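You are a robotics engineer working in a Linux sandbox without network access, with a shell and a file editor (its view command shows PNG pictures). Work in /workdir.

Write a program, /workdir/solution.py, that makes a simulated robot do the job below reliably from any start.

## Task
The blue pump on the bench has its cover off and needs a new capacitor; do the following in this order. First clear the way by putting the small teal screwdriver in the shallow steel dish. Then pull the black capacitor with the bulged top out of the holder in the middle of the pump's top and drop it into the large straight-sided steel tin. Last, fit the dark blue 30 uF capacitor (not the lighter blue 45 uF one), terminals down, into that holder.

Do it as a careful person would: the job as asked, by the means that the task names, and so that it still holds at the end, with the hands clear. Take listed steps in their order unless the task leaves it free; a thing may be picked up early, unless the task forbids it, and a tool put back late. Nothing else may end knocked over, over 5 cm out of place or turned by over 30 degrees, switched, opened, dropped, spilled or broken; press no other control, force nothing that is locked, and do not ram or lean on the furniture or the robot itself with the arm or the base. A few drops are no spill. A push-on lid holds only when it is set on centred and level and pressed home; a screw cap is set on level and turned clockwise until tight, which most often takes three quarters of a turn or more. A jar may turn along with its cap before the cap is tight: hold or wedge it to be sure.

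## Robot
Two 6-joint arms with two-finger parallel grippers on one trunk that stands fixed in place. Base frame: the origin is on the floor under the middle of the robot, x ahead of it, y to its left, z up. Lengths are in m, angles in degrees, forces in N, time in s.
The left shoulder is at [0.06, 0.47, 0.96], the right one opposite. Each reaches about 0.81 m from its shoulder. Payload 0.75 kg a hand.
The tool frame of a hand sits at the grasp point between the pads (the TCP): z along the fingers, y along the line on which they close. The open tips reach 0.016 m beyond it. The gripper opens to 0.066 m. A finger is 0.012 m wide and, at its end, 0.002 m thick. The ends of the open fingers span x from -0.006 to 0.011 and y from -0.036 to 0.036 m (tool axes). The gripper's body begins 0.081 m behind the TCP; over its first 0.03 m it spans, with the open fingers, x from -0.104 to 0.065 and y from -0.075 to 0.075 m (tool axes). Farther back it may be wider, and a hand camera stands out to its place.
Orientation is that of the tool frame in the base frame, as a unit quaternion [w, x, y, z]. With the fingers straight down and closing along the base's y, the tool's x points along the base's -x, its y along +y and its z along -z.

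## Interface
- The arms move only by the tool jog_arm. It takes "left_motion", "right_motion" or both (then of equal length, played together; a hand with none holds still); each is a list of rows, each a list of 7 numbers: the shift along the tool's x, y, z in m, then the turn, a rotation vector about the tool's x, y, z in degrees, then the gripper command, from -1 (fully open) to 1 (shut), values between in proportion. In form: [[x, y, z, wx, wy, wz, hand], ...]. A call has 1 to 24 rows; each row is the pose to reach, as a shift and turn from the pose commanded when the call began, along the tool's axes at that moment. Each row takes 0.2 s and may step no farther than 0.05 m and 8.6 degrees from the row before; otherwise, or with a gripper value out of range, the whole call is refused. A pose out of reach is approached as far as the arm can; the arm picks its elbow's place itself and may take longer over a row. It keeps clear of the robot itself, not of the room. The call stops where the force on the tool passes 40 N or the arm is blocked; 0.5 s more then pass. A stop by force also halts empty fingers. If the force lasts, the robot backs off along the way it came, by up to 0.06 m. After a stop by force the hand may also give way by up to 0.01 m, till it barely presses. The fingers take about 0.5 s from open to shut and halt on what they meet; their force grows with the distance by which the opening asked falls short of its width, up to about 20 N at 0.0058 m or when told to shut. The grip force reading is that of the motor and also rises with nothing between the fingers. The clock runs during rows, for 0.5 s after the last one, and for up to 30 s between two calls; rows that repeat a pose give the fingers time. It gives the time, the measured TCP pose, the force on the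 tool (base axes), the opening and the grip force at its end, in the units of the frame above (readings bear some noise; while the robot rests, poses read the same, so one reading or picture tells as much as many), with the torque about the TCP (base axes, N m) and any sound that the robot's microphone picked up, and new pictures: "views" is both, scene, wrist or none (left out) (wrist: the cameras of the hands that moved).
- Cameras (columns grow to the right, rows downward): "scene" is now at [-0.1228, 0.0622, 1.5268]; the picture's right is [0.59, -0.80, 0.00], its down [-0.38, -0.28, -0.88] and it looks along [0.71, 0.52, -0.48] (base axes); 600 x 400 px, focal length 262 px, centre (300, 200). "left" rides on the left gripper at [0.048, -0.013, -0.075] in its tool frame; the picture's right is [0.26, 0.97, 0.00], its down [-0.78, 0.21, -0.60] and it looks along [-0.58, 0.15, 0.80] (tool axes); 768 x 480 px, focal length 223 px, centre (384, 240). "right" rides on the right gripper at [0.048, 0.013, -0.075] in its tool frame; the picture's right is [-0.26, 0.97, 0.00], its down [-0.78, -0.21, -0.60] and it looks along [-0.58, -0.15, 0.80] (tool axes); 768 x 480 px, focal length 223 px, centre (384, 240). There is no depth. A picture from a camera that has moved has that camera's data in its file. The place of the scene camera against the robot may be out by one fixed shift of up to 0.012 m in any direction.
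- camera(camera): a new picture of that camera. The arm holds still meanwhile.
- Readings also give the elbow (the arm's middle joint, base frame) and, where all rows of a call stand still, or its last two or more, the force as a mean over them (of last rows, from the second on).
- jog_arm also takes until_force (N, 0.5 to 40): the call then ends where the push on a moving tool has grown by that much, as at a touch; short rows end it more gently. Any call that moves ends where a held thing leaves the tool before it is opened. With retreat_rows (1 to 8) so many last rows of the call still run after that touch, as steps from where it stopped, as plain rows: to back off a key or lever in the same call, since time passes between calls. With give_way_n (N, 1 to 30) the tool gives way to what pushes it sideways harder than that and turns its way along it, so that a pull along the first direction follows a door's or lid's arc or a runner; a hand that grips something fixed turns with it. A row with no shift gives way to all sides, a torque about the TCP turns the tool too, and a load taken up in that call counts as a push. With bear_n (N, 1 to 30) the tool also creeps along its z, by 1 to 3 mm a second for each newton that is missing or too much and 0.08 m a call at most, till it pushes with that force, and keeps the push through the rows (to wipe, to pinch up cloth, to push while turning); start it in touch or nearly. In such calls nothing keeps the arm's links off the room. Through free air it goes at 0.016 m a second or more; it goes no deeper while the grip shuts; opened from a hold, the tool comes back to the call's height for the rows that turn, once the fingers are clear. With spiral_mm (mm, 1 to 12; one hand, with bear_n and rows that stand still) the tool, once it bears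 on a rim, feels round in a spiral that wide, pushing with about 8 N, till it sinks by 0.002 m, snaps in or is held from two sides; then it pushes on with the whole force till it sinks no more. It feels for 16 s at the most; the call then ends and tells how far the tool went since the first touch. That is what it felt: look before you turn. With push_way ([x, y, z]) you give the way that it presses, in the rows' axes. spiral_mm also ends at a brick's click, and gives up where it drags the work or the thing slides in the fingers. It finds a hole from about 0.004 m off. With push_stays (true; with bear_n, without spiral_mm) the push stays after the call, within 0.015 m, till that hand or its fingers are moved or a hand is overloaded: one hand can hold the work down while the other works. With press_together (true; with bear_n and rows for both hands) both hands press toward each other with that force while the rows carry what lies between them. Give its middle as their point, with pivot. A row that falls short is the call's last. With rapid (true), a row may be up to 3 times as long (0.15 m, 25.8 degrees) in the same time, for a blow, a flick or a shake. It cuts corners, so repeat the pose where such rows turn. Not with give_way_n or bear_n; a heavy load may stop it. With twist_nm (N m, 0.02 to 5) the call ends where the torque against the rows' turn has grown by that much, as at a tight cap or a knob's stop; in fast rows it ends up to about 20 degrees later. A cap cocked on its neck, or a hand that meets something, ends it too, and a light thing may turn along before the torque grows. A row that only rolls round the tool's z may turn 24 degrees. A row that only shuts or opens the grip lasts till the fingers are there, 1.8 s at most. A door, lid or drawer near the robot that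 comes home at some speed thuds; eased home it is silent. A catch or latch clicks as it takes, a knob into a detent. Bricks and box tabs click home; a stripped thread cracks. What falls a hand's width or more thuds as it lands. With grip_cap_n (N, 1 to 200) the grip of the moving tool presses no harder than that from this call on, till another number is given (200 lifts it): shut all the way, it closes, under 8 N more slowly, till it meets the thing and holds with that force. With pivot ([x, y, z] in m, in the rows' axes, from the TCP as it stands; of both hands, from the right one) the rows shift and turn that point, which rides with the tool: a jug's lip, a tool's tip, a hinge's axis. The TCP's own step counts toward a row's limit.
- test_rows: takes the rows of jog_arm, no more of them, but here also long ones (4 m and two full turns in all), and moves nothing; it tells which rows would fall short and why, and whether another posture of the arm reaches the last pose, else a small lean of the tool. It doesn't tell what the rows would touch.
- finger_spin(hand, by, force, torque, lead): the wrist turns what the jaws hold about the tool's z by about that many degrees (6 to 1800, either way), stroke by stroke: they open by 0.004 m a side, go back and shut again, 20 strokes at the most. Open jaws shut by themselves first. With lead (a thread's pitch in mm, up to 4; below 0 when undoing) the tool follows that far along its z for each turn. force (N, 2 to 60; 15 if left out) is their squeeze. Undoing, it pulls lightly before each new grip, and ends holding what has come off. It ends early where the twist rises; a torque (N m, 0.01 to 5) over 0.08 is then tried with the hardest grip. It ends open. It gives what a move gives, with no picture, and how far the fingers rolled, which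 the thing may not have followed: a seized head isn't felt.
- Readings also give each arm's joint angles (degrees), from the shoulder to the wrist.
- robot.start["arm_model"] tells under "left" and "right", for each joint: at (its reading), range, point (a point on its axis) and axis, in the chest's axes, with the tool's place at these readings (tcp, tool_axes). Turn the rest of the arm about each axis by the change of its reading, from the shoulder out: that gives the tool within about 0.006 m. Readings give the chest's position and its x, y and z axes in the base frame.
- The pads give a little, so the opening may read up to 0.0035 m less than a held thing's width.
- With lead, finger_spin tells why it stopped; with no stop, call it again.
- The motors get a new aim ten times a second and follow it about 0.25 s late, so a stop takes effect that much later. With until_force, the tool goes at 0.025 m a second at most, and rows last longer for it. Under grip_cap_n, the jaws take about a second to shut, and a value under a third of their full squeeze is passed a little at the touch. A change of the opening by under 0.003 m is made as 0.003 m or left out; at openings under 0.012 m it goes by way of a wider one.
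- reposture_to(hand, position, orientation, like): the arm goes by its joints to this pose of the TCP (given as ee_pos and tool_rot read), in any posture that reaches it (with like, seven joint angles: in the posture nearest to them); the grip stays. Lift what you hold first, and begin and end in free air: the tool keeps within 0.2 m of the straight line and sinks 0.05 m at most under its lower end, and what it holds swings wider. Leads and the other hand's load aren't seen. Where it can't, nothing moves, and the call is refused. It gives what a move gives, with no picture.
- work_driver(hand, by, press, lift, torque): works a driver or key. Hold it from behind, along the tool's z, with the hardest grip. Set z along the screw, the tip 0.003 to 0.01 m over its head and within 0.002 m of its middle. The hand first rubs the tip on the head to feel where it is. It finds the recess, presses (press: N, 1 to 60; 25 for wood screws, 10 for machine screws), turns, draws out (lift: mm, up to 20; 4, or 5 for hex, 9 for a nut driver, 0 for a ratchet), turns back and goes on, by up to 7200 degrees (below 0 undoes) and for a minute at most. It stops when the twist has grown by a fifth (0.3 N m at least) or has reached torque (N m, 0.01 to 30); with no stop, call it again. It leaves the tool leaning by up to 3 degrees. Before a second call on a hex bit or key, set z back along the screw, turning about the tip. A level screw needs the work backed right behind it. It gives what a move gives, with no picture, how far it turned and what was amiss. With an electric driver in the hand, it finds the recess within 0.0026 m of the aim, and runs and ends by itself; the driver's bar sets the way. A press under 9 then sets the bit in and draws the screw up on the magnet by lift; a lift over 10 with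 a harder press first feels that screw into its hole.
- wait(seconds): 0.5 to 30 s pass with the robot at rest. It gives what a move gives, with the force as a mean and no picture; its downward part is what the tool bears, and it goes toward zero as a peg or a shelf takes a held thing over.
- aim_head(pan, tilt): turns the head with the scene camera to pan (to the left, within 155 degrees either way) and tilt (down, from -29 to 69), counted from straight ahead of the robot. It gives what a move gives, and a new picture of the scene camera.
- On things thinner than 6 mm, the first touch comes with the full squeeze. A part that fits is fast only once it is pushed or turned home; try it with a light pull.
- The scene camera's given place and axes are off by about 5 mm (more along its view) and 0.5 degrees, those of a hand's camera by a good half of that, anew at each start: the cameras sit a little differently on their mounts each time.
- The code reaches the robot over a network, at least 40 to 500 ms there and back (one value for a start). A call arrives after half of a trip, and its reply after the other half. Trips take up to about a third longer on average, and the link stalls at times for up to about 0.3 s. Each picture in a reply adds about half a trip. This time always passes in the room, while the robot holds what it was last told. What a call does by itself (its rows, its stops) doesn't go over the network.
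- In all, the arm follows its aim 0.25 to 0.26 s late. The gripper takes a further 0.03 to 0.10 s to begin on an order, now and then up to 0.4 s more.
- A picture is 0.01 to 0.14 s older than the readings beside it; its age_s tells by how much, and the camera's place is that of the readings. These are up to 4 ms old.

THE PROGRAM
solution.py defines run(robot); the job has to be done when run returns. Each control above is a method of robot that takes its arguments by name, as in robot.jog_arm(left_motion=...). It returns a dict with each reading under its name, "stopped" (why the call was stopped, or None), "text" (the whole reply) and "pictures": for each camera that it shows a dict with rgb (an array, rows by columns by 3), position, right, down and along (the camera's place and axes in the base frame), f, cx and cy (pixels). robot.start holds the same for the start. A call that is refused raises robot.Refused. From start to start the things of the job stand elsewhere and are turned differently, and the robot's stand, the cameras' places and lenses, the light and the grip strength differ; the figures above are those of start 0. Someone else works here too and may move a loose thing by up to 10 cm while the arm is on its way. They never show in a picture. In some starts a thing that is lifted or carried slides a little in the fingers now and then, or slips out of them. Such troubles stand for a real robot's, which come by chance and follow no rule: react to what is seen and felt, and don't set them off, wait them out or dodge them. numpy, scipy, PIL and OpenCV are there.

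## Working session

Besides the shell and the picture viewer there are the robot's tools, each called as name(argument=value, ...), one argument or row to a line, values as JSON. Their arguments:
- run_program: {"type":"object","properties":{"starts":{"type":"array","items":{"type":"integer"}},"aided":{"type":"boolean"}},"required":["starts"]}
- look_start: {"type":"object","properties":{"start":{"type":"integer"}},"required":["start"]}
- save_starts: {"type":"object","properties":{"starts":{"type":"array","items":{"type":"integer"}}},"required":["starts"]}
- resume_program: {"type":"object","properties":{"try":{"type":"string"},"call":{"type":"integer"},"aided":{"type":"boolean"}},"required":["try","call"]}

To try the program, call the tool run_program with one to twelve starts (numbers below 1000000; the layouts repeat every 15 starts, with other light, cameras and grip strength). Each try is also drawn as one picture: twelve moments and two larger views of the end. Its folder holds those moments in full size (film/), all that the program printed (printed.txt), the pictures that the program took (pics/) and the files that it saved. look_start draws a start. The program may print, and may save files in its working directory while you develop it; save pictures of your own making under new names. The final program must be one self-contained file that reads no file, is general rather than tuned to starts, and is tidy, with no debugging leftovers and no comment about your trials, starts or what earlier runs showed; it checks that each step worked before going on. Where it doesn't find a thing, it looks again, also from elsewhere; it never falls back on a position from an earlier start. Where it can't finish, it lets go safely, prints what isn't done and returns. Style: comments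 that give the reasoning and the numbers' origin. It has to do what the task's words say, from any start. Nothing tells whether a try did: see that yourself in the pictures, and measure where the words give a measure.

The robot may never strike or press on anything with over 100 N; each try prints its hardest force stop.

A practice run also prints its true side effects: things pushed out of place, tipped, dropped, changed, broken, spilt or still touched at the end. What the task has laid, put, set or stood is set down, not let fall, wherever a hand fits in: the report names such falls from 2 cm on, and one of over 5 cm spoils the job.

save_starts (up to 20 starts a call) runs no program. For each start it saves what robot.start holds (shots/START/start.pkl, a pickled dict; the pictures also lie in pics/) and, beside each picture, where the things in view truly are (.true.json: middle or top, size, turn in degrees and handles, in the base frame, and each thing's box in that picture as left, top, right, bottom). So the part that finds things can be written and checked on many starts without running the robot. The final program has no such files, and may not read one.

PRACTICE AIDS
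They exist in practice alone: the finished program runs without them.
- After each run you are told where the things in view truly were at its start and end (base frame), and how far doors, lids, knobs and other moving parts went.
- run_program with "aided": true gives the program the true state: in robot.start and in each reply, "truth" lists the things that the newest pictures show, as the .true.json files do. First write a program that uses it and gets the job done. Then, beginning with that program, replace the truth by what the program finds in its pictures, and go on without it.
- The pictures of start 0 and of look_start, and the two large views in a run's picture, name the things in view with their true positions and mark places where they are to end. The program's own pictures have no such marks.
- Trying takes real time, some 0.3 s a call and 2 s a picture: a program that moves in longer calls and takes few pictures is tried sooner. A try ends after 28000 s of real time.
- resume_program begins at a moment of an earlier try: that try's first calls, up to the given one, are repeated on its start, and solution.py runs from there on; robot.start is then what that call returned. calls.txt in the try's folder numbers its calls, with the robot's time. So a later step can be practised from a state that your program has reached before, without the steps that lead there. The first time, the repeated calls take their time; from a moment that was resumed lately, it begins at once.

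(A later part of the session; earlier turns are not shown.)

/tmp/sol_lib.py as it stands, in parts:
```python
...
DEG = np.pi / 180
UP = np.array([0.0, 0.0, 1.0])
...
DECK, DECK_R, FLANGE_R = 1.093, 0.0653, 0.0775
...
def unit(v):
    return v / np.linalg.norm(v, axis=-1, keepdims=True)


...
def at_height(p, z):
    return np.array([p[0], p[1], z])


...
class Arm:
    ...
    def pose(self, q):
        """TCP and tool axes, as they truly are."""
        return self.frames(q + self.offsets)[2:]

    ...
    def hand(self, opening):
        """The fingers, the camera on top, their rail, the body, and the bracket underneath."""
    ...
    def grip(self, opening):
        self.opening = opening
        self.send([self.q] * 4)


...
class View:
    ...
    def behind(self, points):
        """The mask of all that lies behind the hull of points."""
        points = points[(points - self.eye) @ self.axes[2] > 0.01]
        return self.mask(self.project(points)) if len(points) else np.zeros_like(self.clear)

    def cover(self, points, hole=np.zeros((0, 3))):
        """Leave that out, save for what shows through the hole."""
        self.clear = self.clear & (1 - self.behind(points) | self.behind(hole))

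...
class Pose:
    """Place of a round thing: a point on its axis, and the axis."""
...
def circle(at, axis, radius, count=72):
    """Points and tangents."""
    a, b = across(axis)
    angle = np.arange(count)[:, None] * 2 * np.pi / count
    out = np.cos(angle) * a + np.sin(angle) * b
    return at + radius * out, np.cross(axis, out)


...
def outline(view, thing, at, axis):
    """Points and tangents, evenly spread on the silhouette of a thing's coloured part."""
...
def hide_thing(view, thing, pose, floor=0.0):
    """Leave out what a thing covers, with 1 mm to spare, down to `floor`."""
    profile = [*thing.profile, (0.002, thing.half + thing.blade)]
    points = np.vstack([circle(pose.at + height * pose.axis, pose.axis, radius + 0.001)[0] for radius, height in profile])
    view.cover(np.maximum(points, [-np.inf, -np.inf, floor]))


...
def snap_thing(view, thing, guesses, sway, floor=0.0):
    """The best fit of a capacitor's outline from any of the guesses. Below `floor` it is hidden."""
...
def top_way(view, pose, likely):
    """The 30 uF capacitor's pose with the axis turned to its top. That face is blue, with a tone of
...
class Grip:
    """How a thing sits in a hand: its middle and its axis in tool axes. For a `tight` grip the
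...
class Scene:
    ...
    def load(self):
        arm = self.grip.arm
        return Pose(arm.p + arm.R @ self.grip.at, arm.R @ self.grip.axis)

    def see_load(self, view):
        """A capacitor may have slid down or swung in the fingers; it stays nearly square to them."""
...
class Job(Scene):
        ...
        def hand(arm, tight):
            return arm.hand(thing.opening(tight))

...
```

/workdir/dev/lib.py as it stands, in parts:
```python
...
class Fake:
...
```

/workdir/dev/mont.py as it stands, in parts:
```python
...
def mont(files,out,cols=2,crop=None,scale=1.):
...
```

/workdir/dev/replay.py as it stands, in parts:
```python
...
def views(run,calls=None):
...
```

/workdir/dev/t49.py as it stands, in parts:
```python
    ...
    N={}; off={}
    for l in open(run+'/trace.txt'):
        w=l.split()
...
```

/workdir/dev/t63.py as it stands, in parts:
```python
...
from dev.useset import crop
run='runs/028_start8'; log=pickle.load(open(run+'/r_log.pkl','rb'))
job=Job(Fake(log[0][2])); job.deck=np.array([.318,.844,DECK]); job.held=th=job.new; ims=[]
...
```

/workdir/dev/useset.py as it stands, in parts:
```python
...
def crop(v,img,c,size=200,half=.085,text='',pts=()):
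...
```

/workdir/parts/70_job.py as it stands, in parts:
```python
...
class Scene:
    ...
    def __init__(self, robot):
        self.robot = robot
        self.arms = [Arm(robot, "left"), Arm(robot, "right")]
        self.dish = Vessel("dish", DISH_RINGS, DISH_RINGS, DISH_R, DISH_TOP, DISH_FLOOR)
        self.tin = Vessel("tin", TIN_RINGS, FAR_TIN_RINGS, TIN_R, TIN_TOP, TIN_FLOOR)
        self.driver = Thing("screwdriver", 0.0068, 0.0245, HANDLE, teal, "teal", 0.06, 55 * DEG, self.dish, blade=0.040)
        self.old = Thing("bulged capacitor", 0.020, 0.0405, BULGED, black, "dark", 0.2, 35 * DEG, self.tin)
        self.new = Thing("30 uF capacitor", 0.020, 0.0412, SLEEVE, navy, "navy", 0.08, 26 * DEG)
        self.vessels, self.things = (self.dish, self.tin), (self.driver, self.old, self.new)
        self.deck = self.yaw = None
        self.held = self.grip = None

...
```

View /workdir/pics/m.png

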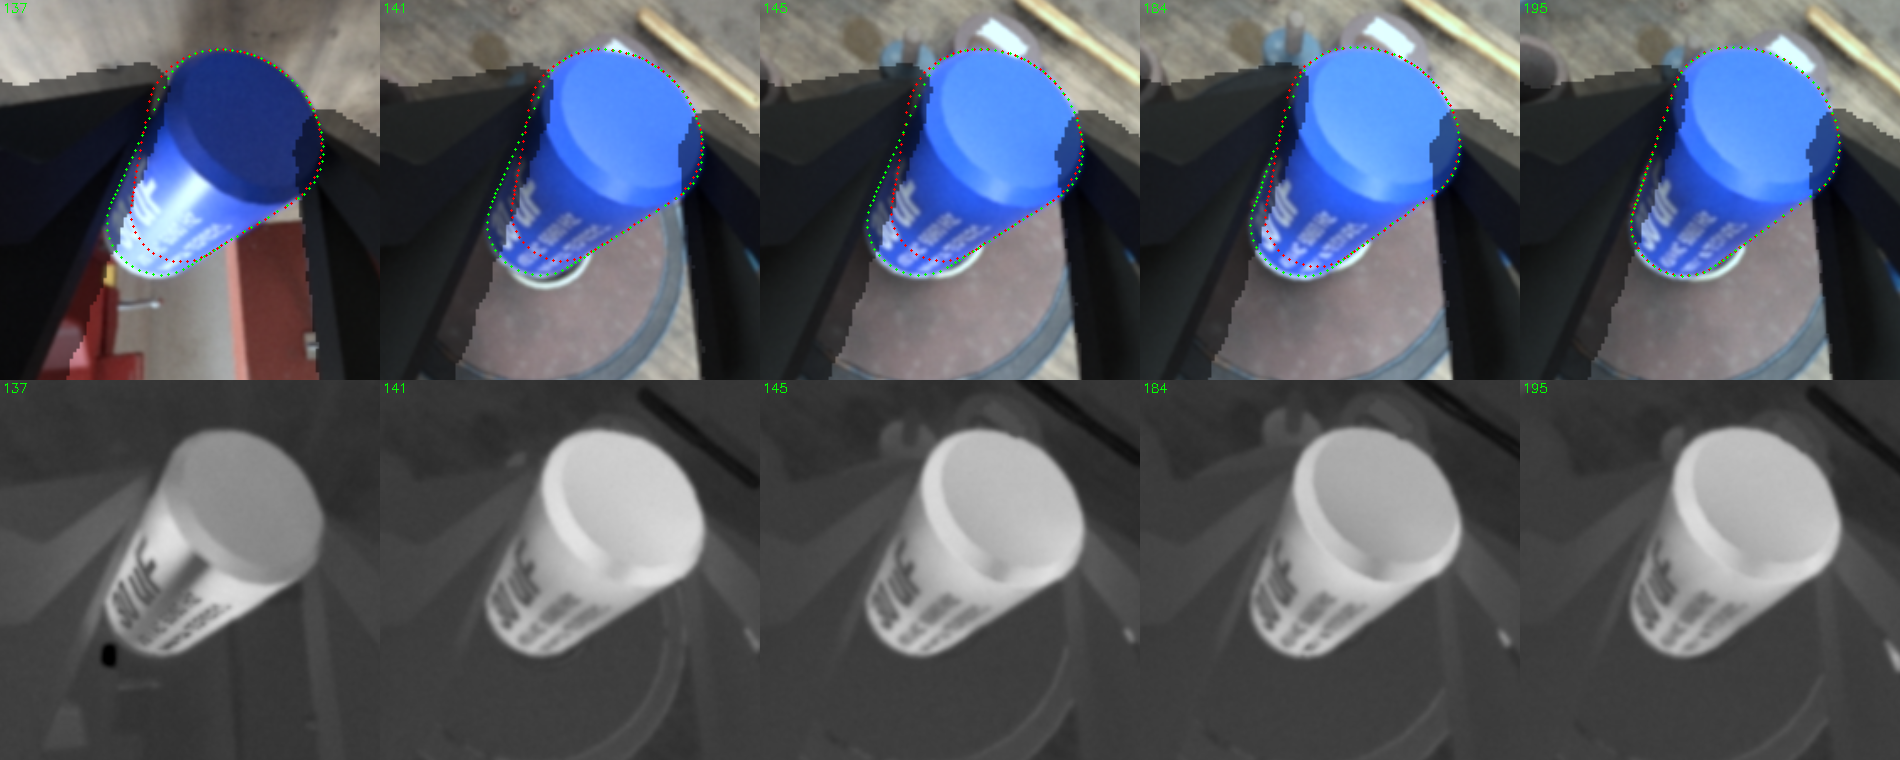

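```bash
cd /workdir && python3 - <<'E'
from dev.ed import sub
sub('70','''            guesses += [Pose(pose.at - 0.003 * way, unit(square + 0.12 * way)) for way in (arm.R[:, 1], -arm.R[:, 1])]
            seen = snap_thing(view, thing, guesses, 2 * DEG, floor)
''','''            seen = snap_thing(view, thing, guesses + [pose], 2 * DEG, floor)
            if thing is self.new and seen.fit < 0.93:
                # The print can catch the outline, so the free end is also tried swung by 8 degrees to all sides.
                held = (arm.p - seen.at) @ seen.axis
                guesses = [Pose(seen.at - held * way, unit(seen.axis + way)) for way in circle(0, seen.axis, 0.14, 6)[0]]
                seen = snap_thing(view, thing, [seen, *guesses], 2 * DEG, floor)
''')
E
cat > dev/t64.py <<'E'
"""load fits of the new cap against the truth's tilt"""
from dev.replay import *
for run in sys.argv[1:]:
    run='runs/'+run; log=pickle.load(open(run+'/r_log.pkl','rb')); N={}
    for l in open(run+'/trace.txt'):
        w=l.replace('[',' ').replace(']',' ').split()
        if len(w)>2 and w[1]=='load': N[int(w[0])]=np.array(w[2:],float)
    job=Job(Fake(log[0][2])); job.held=job.new; job.new.pose=Pose(np.zeros(3),UP); out=[]; R=[]
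    job.deck=np.array([t['centre'] for t in log[0][2]['truth'] if t['name']=='bulged capacitor'][0])
    job.note=lambda *a:R.append(a); job.grip=None
    for v in views(run,list(N)):
        t=[t for t in log[v.i][2]['truth'] if t['name']==CAP]
        if not t or np.linalg.norm(t[0]['centre']-v.arm.p)>.06: continue
        n=N[v.i]; job.grip=Grip(v.arm,n[1:4],unit(n[4:])); job.deck=at_height(job.load().at,DECK) if t[0]['centre'][2]>1 else job.deck
        job.see_load(v); d=np.arccos(min(1,job.grip.axis@unit(n[4:])))/DEG
        out.append('%d:%.2f'%(v.i,n[0])+('>%.2f(%.0f,t%d)'%(R[-1][1],d,t[0]['tilt']) if d>1 or abs(R[-1][1]-n[0])>.08 else ''))
    print(run[5:],' '.join(out))
E
python3 -m dev.t64 028_start0 028_start2 028_start4 028_start5 028_start8 027_start0 027_start1 027_start3 027_start12 026_start10 026_start6
```

```text
028_start0 69:0.97 90:0.93 95:0.92>0.92(1,t97) 97:0.94 119:0.92 124:0.95 127:0.93 130:0.94 132:0.87 133:0.97 135:0.96 137:0.97 139:0.97 141:0.96 143:0.97 145:0.96
028_start2 75:0.87 97:0.85>0.82(2,t90) 100:0.91 102:0.97 126:0.67>0.74(5,t90) 131:0.58>0.94(13,t14) 133:0.54>0.93(13,t15) 135:0.57>0.94(14,t15) 138:0.53>0.93(14,t15) 139:0.55>0.92(14,t15) 141:0.54>0.93(14,t15) 143:0.54>0.84(14,t16) 145:0.51>0.90(14,t16) 147:0.59>0.87(15,t16) 149:0.54>0.68(8,t16) 151:0.53>0.75(8,t15)
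028_start4 64:0.96 84:1.00 88:0.98 90:1.00 110:0.86>0.94(3,t90) 118:0.90 120:0.90 123:0.93 126:0.93 127:0.94 129:0.96 131:0.96 133:0.94 135:0.96 137:0.93 139:1.00
028_start5 65:1.00>1.00(2,t1) 82:0.91>0.86(7,t0) 200:0.39>0.93(10,t90) 247:1.00 253:0.61>0.75(4,t8) 259:0.75 261:0.74
028_start8 66:0.92 89:0.89 91:0.77 94:0.91>0.94(3,t89) 96:0.90>0.80(2,t90) 137:0.75>0.99(10,t90) 141:0.82>1.00(10,t10) 143:0.77>1.00(10,t11) 145:0.76>1.00(10,t10) 147:0.75>1.00(10,t11) 148:0.76>1.00(10,t11) 150:0.77>1.00(10,t11) 152:0.76>1.00(10,t10) 154:0.76>1.00(10,t10) 156:0.76>0.98(0,t10) 158:0.76>0.98(0,t9) 161:0.78>1.00(10,t11) 163:0.77>1.00(10,t11) 164:0.74>1.00(10,t11) 166:0.79>1.00(10,t10) 168:0.77>1.00(10,t10) 170:0.79>1.00(10,t10) 172:0.80>0.95(0,t10) 174:0.79>0.95(0,t10) 176:0.77>0.98(0,t8) 179:0.75>1.00(9,t9) 181:0.77>1.00(9,t10) 182:0.76>1.00(9,t10) 184:0.78>1.00(10,t10) 186:0.81>1.00(9,t10) 190:0.72>0.98(10,t10) 193:0.83>1.00(9,t10) 195:0.78>1.00(9,t9) 197:0.75>1.00(9,t10) 198:0.75>1.00(9,t10) 200:0.77>1.00(9,t10) 202:0.77>1.00(9,t10) 204:0.74>1.00(9,t10) 206:0.80>0.95(1,t9) 211:0.74>1.00(9,t9) 213:1.00 214:1.00 216:1.00 218:1.00 220:1.00 222:0.98 224:1.00 226:1.00 228:1.00>1.00(2,t1) 230:1.00 232:1.00
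027_start0 163:0.99 167:0.88 169:0.90 170:0.90 172:0.92 173:0.90 175:0.93 177:0.93 179:0.92 181:0.91 183:0.89
027_start1 97:0.89 106:0.94 108:0.94 132:0.93 137:0.93 139:0.91 143:0.88 145:0.89 146:0.90 148:0.84 150:0.80 152:0.80>0.85(8,t0) 154:0.76>0.82(6,t0) 156:0.91
027_start3 374:0.95 383:0.96 385:0.97 410:0.92 415:0.86 417:0.79 418:0.82 423:0.82 424:0.82 426:0.81 428:0.78 430:0.71 432:0.75 434:0.83>0.89(8,t0)
027_start12 141:0.81 147:1.00>1.00(2,t3) 149:1.00 152:1.00 158:1.00 159:1.00 161:1.00 163:1.00 165:1.00 167:1.00 169:1.00 171:1.00 173:1.00 175:1.00
026_start10 95:0.74>0.89(5,t1) 98:0.98 100:0.97 101:0.97 103:1.00 104:1.00 106:0.99 108:1.00 110:1.00 112:1.00 114:1.00
026_start6 111:0.84 118:0.71 120:0.83 124:0.82 127:0.78>0.79(7,t2) 128:0.79>0.94(7,t2) 130:0.83 132:0.78>0.82(7,t1) 134:0.80 136:0.74>0.70(2,t1) 138:0.93>0.98(8,t3)
```

```bash
cd /workdir && cat > dev/t65.py <<'E'
from dev.replay import *
from dev.useset import crop
ims=[]; im2=[]
for run,calls in (('026_start6',(118,128,138)),('027_start1',(152,)),('027_start3',(434,)),('028_start2',(133,149)),('026_start10',(95,))):
    run='runs/'+run; log=pickle.load(open(run+'/r_log.pkl','rb')); N={}
    for l in open(run+'/trace.txt'):
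        w=l.replace('[',' ').replace(']',' ').split()
        if len(w)>2 and w[1]=='load': N[int(w[0])]=np.array(w[2:],float)
    job=Job(Fake(log[0][2])); th=job.held=job.new; job.new.pose=Pose(np.zeros(3),UP)
    for v in views(run,calls):
        n=N[v.i]; job.grip=Grip(v.arm,n[1:4],unit(n[4:])); a=job.load(); job.deck=at_height(a.at,DECK); clear=v.clear
        job.see_load(v); b=job.load(); print(run,v.i,fmt(n),fmt(job.grip.at),fmt(job.grip.axis))
        c=a.at-.02*UP
        ims.append(crop(v,v.rgb*(.5+.5*clear[...,None]),c,380,.05,run[5:]+' %d'%v.i,[(outline(v,th,a.at,a.axis)[0],(255,0,0)),(outline(v,th,b.at,b.axis)[0],(0,255,0))]))
        im2.append(crop(v,v.navy*400+60,c,380,.05,str(v.i)))
mont(ims[:4]+im2[:4]+ims[4:]+im2[4:],'pics/m.png',cols=4)
E
python3 -m dev.t65
```

```text
runs/026_start6 118 [0.7100 -0.0274 0.0002 0.0225 0.7971 0.0251 -0.6034] [-0.0262 0.0050 0.0242] [0.7638 -0.0920 -0.6389]
runs/026_start6 128 [0.7900 -0.0310 0.0014 0.0254 0.7913 -0.0038 -0.6115] [-0.0300 0.0055 0.0272] [0.7558 -0.1072 -0.6459]
runs/026_start6 138 [0.9300 -0.0343 0.0010 0.0292 0.7789 0.0034 -0.6272] [-0.0320 0.0019 0.0346] [0.6816 -0.0150 -0.7316]
runs/027_start1 152 [0.8000 -0.0223 0.0015 0.0176 0.8515 0.0149 -0.5242] [-0.0231 -0.0011 0.0154] [0.8905 0.1132 -0.4407]
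runs/027_start3 434 [0.8300 -0.0240 0.0036 0.0165 0.8385 -0.0032 -0.5449] [-0.0258 0.0083 0.0206] [0.8483 -0.1399 -0.5107]
runs/028_start2 133 [0.5400 -0.0300 -0.0086 0.0093 0.8975 0.0269 -0.4402] [-0.0268 -0.0043 0.0135] [0.9478 0.1750 -0.2664]
runs/028_start2 149 [0.5400 -0.0260 0.0004 0.0199 0.8750 -0.0227 -0.4836] [-0.0270 -0.0019 0.0170] [0.9200 0.0632 -0.3869]
runs/026_start10 95 [0.7400 -0.0191 -0.0025 0.0232 0.7215 -0.0018 -0.6924] [-0.0191 -0.0025 0.0232] [0.7215 -0.0018 -0.6924]
```

View /workdir/pics/m.png

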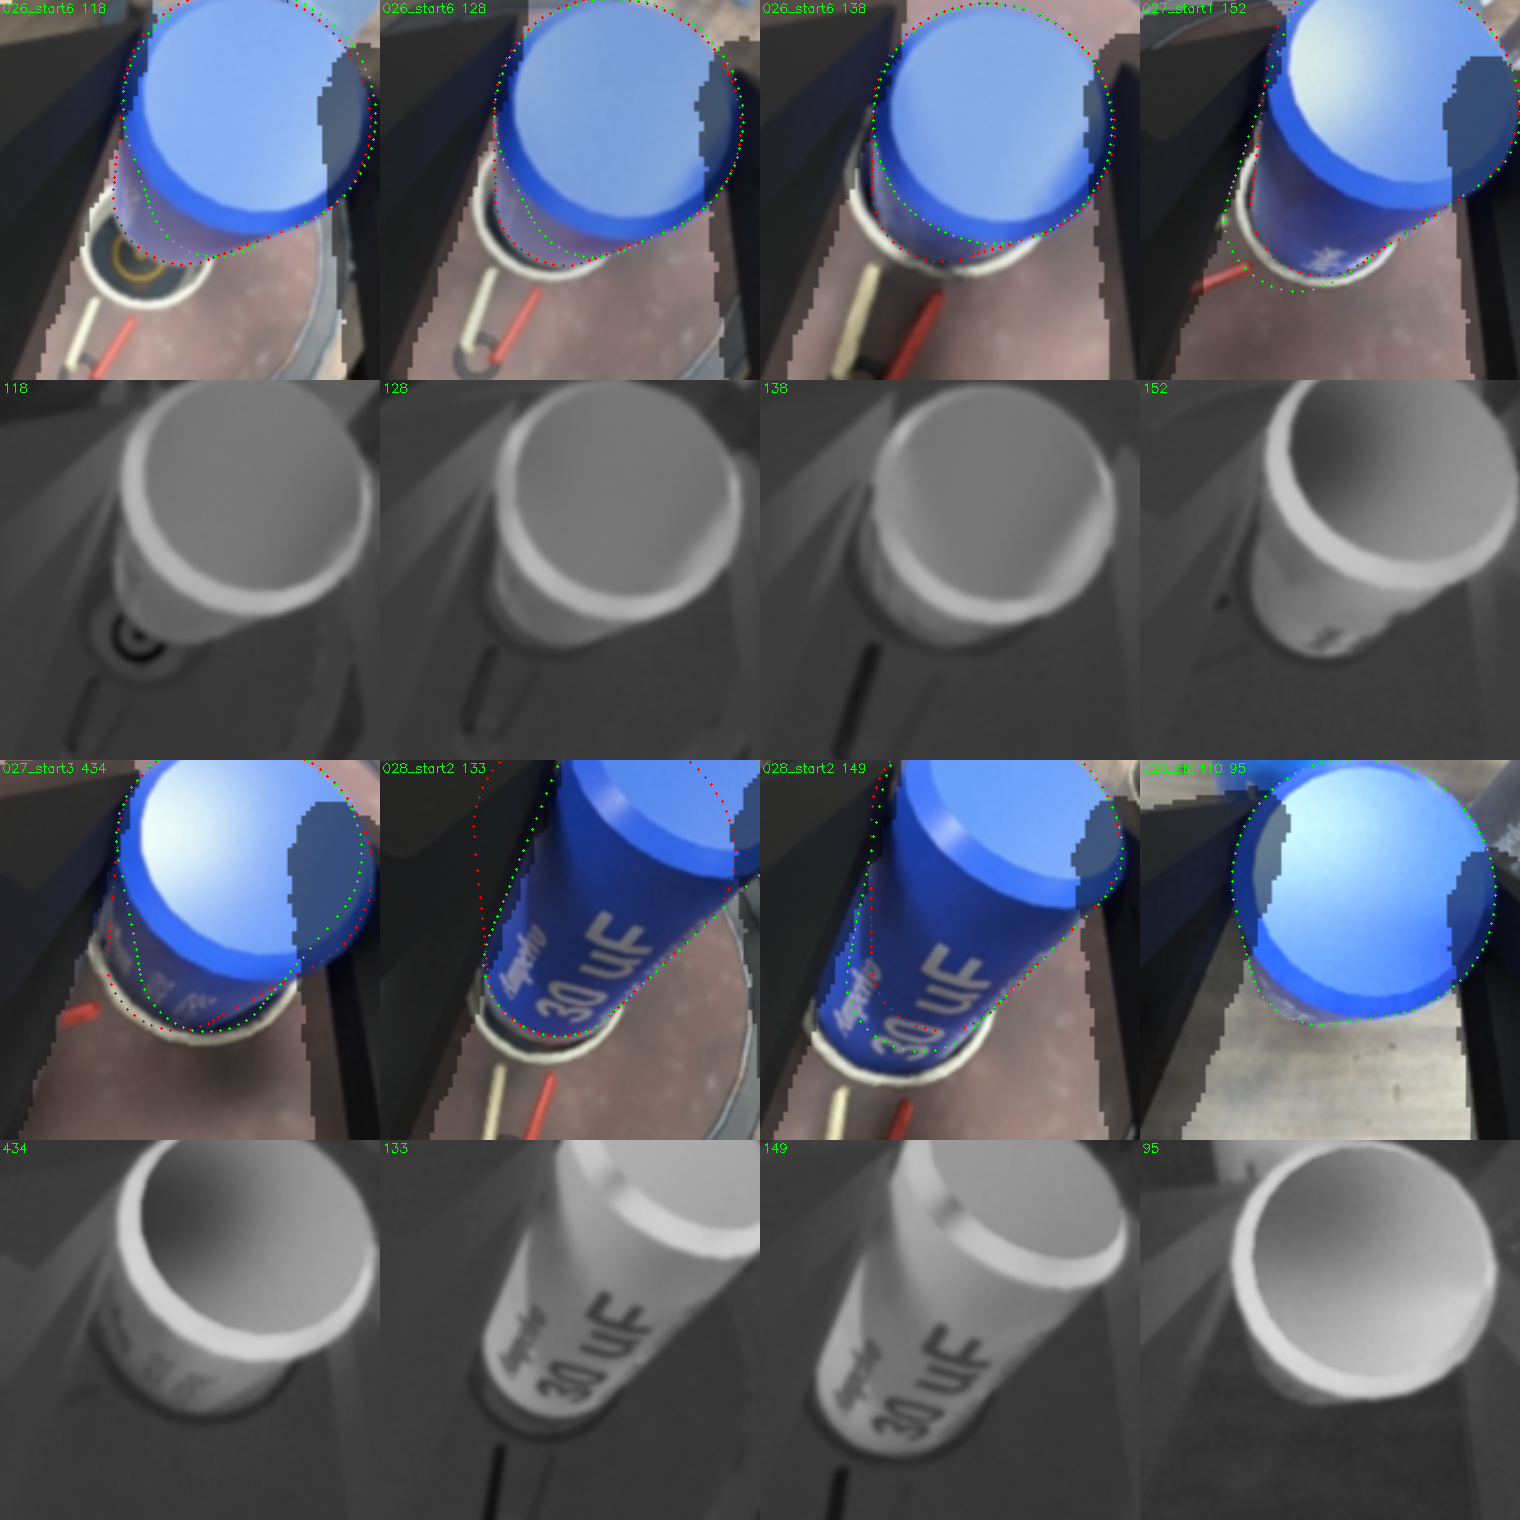

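```bash
cd /workdir && cat > dev/t66.py <<'E'
from dev.replay import *
def fill(v,th,p,floor,m):
    pts=np.vstack([circle(p.at+h*p.axis,p.axis,r)[0] for r,h in th.profile])
    s=v.behind(np.maximum(pts,[-np.inf,-np.inf,floor]))&v.clear
    return (s*(2*m-1)).sum(),s.sum()
for run,calls in (('026_start6',(111,118,120,127,128,132,138)),('027_start1',(150,152,154)),('027_start3',(430,434)),('028_start2',(126,133,143,149,151)),('026_start10',(95,)),('028_start8',(137,145,91)),('028_start5',(82,200,253,261))):
    run='runs/'+run; log=pickle.load(open(run+'/r_log.pkl','rb')); N={}
    for l in open(run+'/trace.txt'):
        w=l.replace('[',' ').replace(']',' ').split()
        if len(w)>2 and w[1]=='load': N[int(w[0])]=np.array(w[2:],float)
    job=Job(Fake(log[0][2])); th=job.held=job.new
    for v in views(run,calls):
        n=N[v.i]; arm=v.arm; job.grip=Grip(arm,n[1:4],unit(n[4:])); a=job.load(); t=[t for t in log[v.i][2]['truth'] if t['name']==CAP][0]
        floor=a.at[2]+DECK-t['centre'][2] if t['centre'][2]>1 else 0
        seen=snap_thing(v,th,[a],2*DEG,floor); held=(arm.p-seen.at)@seen.axis
        C=[seen]+[snap_thing(v,th,[Pose(seen.at-held*w,unit(seen.axis+w))],2*DEG,floor) for w in circle(0,seen.axis,.14,6)[0]]
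        m=cv2.morphologyEx(np.clip((v.navy-.03)/.06,0,1),cv2.MORPH_CLOSE,np.ones((7,7)))
        A=fill(v,th,seen,floor,m); out=[]
        for c in C:
            d=np.arccos(min(1,c.axis@a.axis))/DEG; s='%.0f:f%.2f r%+.2f'%(d,c.fit,(fill(v,th,c,floor,m)[0]-A[0])/A[1])
            if c is seen or (d>2 and c.fit>seen.fit-.1 and s.split(':')[0] not in [o.split(':')[0] for o in out]): out.append(s)
        print(run[6:],v.i,'t',t['tilt'],' | '.join(out))
E
python3 -m dev.t66
```

```text
26_start6 111 t 1 0:f0.82 r+0.00
26_start6 118 t 2 0:f0.71 r+0.00 | 7:f0.81 r-0.06
26_start6 120 t 1 0:f0.82 r+0.00
26_start6 127 t 2 0:f0.77 r+0.00 | 7:f0.89 r-0.06
26_start6 128 t 2 0:f0.78 r+0.00 | 10:f0.80 r-0.10 | 7:f0.76 r-0.06
26_start6 132 t 1 0:f0.79 r+0.00 | 7:f0.82 r-0.06
26_start6 138 t 3 0:f0.88 r+0.00 | 7:f0.96 r-0.02 | 8:f0.98 r-0.02
27_start1 150 t 0 0:f0.81 r+0.00
27_start1 152 t 0 0:f0.80 r+0.00 | 7:f0.71 r-0.05 | 3:f0.73 r-0.01
27_start1 154 t 0 0:f0.78 r+0.00 | 7:f0.71 r-0.07 | 6:f0.80 r-0.06 | 8:f0.81 r-0.08
27_start3 430 t 1 0:f0.69 r+0.00 | 9:f0.59 r-0.10
27_start3 434 t 0 0:f0.80 r+0.00 | 8:f0.85 r-0.05 | 7:f0.84 r-0.16 | 6:f0.71 r-0.04
28_start2 126 t 90 4:f0.74 r+0.00 | 5:f0.64 r+0.00 | 7:f0.70 r-0.01
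28_start2 133 t 15 1:f0.57 r+0.00 | 6:f0.57 r-0.10 | 4:f0.50 r-0.05 | 5:f0.67 r-0.01 | 13:f0.94 r+0.08 | 14:f0.93 r+0.08
28_start2 143 t 16 1:f0.54 r+0.00 | 6:f0.60 r-0.01 | 14:f0.84 r+0.08
28_start2 149 t 16 0:f0.63 r+0.00 | 7:f0.65 r-0.08 | 8:f0.68 r-0.04
28_start2 151 t 15 0:f0.61 r+0.00 | 8:f0.65 r-0.09 | 7:f0.65 r+0.09
26_start10 95 t 1 0:f0.73 r+0.00 | 8:f0.72 r-0.01 | 7:f0.84 r-0.03 | 5:f0.68 r-0.03
28_start8 91 t 89 0:f0.77 r+0.00 | 6:f0.74 r-0.01 | 4:f0.71 r-0.00
28_start8 137 t 90 0:f0.75 r+0.00 | 7:f0.71 r-0.07 | 10:f0.99 r+0.06 | 8:f0.66 r-0.08 | 9:f0.67 r-0.08
28_start8 145 t 10 0:f0.78 r+0.00 | 10:f1.00 r+0.06 | 8:f0.70 r-0.08
28_start5 82 t 0 0:f0.90 r+0.00 | 7:f0.85 r-0.00 | 2:f0.82 r+0.01
28_start5 200 t 90 10:f0.93 r+0.00
28_start5 253 t 8 4:f0.76 r+0.00 | 5:f0.74 r+0.00 | 11:f0.66 r-0.06
28_start5 261 t 1 0:f0.71 r+0.00 | 7:f0.67 r-0.09
```

```bash
cd /workdir && python3 - <<'E'
from dev.ed import sub
sub('50','''def hide_thing(view, thing, pose, floor=0.0):
    """Leave out what a thing covers, with 1 mm to spare, down to `floor`."""
    profile = [*thing.profile, (0.002, thing.half + thing.blade)]
    points = np.vstack([circle(pose.at + height * pose.axis, pose.axis, radius + 0.001)[0] for radius, height in profile])
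    view.cover(np.maximum(points, [-np.inf, -np.inf, floor]))
''','''def hull_of(thing, pose, floor, spare=0.001):
    """Points that enclose a thing down to `floor`."""
    profile = [*thing.profile, (0.002, thing.half + thing.blade)]
    points = np.vstack([circle(pose.at + height * pose.axis, pose.axis, radius + spare)[0] for radius, height in profile])
    return np.maximum(points, [-np.inf, -np.inf, floor])
''')
sub('50','''def fit_black(view, thing, guesses):''','''def fit_held(view, thing, guesses, floor):
    """The 30 uF capacitor in the hand. Its print and its bevel can catch the outline, which then
    leaves blue outside. So the free end is also tried swung by 8 degrees to all sides, and each
    hundredth more of blue inside counts like six hundredths more of the edges met."""
    def inside(pose):
        return view.behind(hull_of(thing, pose, floor, 0.0)) & view.clear

    blue = cv2.morphologyEx(np.clip(view.navy / 0.03 - 2, -1, 1), cv2.MORPH_CLOSE, np.ones((7, 7)))
    worth, poses = 6 * blue / max(inside(guesses[0]).sum(), 1), []
    for _ in range(3):
        poses += [snap_thing(view, thing, [guess], 2 * DEG, floor) for guess in guesses]
        best = max(poses, key=lambda pose: pose.fit + (worth * inside(pose)).sum())
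        held, poses = (view.arm.p - best.at) @ best.axis, [best]
        guesses = [Pose(best.at - held * way, unit(best.axis + way)) for way in circle(0, best.axis, 0.14, 6)[0]]
    return top_way(view, best, best.axis)


def fit_black(view, thing, guesses):''')
sub('70','''            guesses = [Pose(pose.at - slide * UP, square) for slide in (0, 0.012, 0.025)]
            seen = snap_thing(view, thing, guesses + [pose], 2 * DEG, floor)
            if thing is self.new and seen.fit < 0.93:
                # The print can catch the outline, so the free end is also tried swung by 8 degrees to all sides.
                held = (arm.p - seen.at) @ seen.axis
                guesses = [Pose(seen.at - held * way, unit(seen.axis + way)) for way in circle(0, seen.axis, 0.14, 6)[0]]
                seen = snap_thing(view, thing, [seen, *guesses], 2 * DEG, floor)
''','''            guesses = [Pose(pose.at - slide * UP, square) for slide in (0, 0.012, 0.025)]
            seen = (fit_held(view, thing, [pose, *guesses], floor) if thing is self.new
                    else snap_thing(view, thing, guesses, 2 * DEG, floor))
''')
sub('70','''                seen = top_way(view, seen, pose.axis) if thing is self.new else seen
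''','')
sub('70',"        hide_thing(view, thing, pose, floor)\n","        view.cover(hull_of(thing, pose, floor))\n")
sub('70',"hide_thing(view, thing, Pose(deck.at + thing.pose.at - self.deck, thing.pose.axis), deck.at[2])","view.cover(hull_of(thing, thing.pose, DECK) + deck.at - self.deck)")
E
grep -n "hide_thing" parts/*.py; time python3 -m dev.t64 028_start0 028_start2 028_start4 028_start5 028_start8 027_start0 027_start1 027_start3 027_start12 026_start10 026_start6
```

```text
028_start0 69:0.97 90:0.93 95:0.92>0.92(1,t97) 97:0.94 119:0.92 124:0.95 127:0.93 130:0.94 132:0.87 133:0.97 135:0.96 137:0.97 139:0.97 141:0.96 143:0.97 145:0.96>0.83(6,t2)
028_start2 75:0.87 97:0.85 100:0.91 102:0.97 126:0.67>0.87(14,t90) 131:0.58>0.93(15,t14) 133:0.54>0.93(15,t15) 135:0.57>0.94(15,t15) 138:0.53>0.93(14,t15) 139:0.55>0.92(15,t15) 141:0.54>0.93(16,t15) 143:0.54>0.86(16,t16) 145:0.51>0.91(15,t16) 147:0.59>0.88(16,t16) 149:0.54>0.87(18,t16) 151:0.53>0.84(17,t15)
028_start4 64:0.96 84:1.00 88:0.98 90:1.00 110:0.86>0.94(3,t90) 118:0.90 120:0.90 123:0.93 126:0.93 127:0.94 129:0.96 131:0.96 133:0.94 135:0.96 137:0.93 139:1.00
028_start5 65:1.00>1.00(4,t1) 82:0.91 200:0.39>0.93(10,t90) 247:1.00 253:0.61>0.76(4,t8) 259:0.75 261:0.74
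028_start8 66:0.92 89:0.89 91:0.77 94:0.91 96:0.90 137:0.75>0.99(10,t90) 141:0.82>1.00(10,t10) 143:0.77>1.00(11,t11) 145:0.76>1.00(11,t10) 147:0.75>1.00(10,t11) 148:0.76>1.00(10,t11) 150:0.77>1.00(10,t11) 152:0.76>1.00(10,t10) 154:0.76>1.00(10,t10) 156:0.76>1.00(10,t10) 158:0.76>1.00(10,t9) 161:0.78>1.00(10,t11) 163:0.77>1.00(10,t11) 164:0.74>1.00(11,t11) 166:0.79>1.00(10,t10) 168:0.77>1.00(10,t10) 170:0.79>1.00(10,t10) 172:0.80>1.00(10,t10) 174:0.79>1.00(10,t10) 176:0.77>1.00(10,t8) 179:0.75>1.00(9,t9) 181:0.77>1.00(9,t10) 182:0.76>1.00(9,t10) 184:0.78>1.00(10,t10) 186:0.81>1.00(9,t10) 190:0.72>0.98(11,t10) 193:0.83>1.00(9,t10) 195:0.78>1.00(9,t9) 197:0.75>1.00(9,t10) 198:0.75>1.00(9,t10) 200:0.77>1.00(9,t10) 202:0.77>1.00(9,t10) 204:0.74>1.00(10,t10) 206:0.80>1.00(9,t9) 211:0.74>1.00(10,t9) 213:1.00>1.00(1,t10) 214:1.00 216:1.00 218:1.00 220:1.00 222:0.98 224:1.00 226:1.00 228:1.00>1.00(6,t1) 230:1.00>1.00(8,t3) 232:1.00>0.97(14,t3)
027_start0 163:0.99 167:0.88 169:0.90 170:0.90 172:0.92 173:0.90 175:0.93 177:0.93 179:0.92 181:0.91 183:0.89
027_start1 97:0.89 106:0.94 108:0.94 132:0.93 137:0.93 139:0.91 143:0.88 145:0.89 146:0.90 148:0.84 150:0.80 152:0.80 154:0.76 156:0.91
027_start3 374:0.95 383:0.96 385:0.97 410:0.92 415:0.86 417:0.79 418:0.82 423:0.82 424:0.82 426:0.81 428:0.78 430:0.71 432:0.75 434:0.83>0.79(1,t0)
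027_start12 141:0.81 147:1.00>1.00(1,t3) 149:1.00>1.00(3,t1) 152:1.00>1.00(3,t3) 158:1.00>1.00(4,t3) 159:1.00 161:1.00>1.00(4,t3) 163:1.00>1.00(4,t4) 165:1.00>1.00(3,t5) 167:1.00>1.00(4,t4) 169:1.00 171:1.00 173:1.00 175:1.00
026_start10 95:0.74 98:0.98 100:0.97 101:0.97 103:1.00 104:1.00 106:0.99 108:1.00 110:1.00 112:1.00 114:1.00
026_start6 111:0.84 118:0.71 120:0.83 124:0.82 127:0.78 128:0.79 130:0.83 132:0.78 134:0.80 136:0.74>0.68(2,t1) 138:0.93
real	0m30.758s
user	0m30.181s
sys	0m0.840s
```

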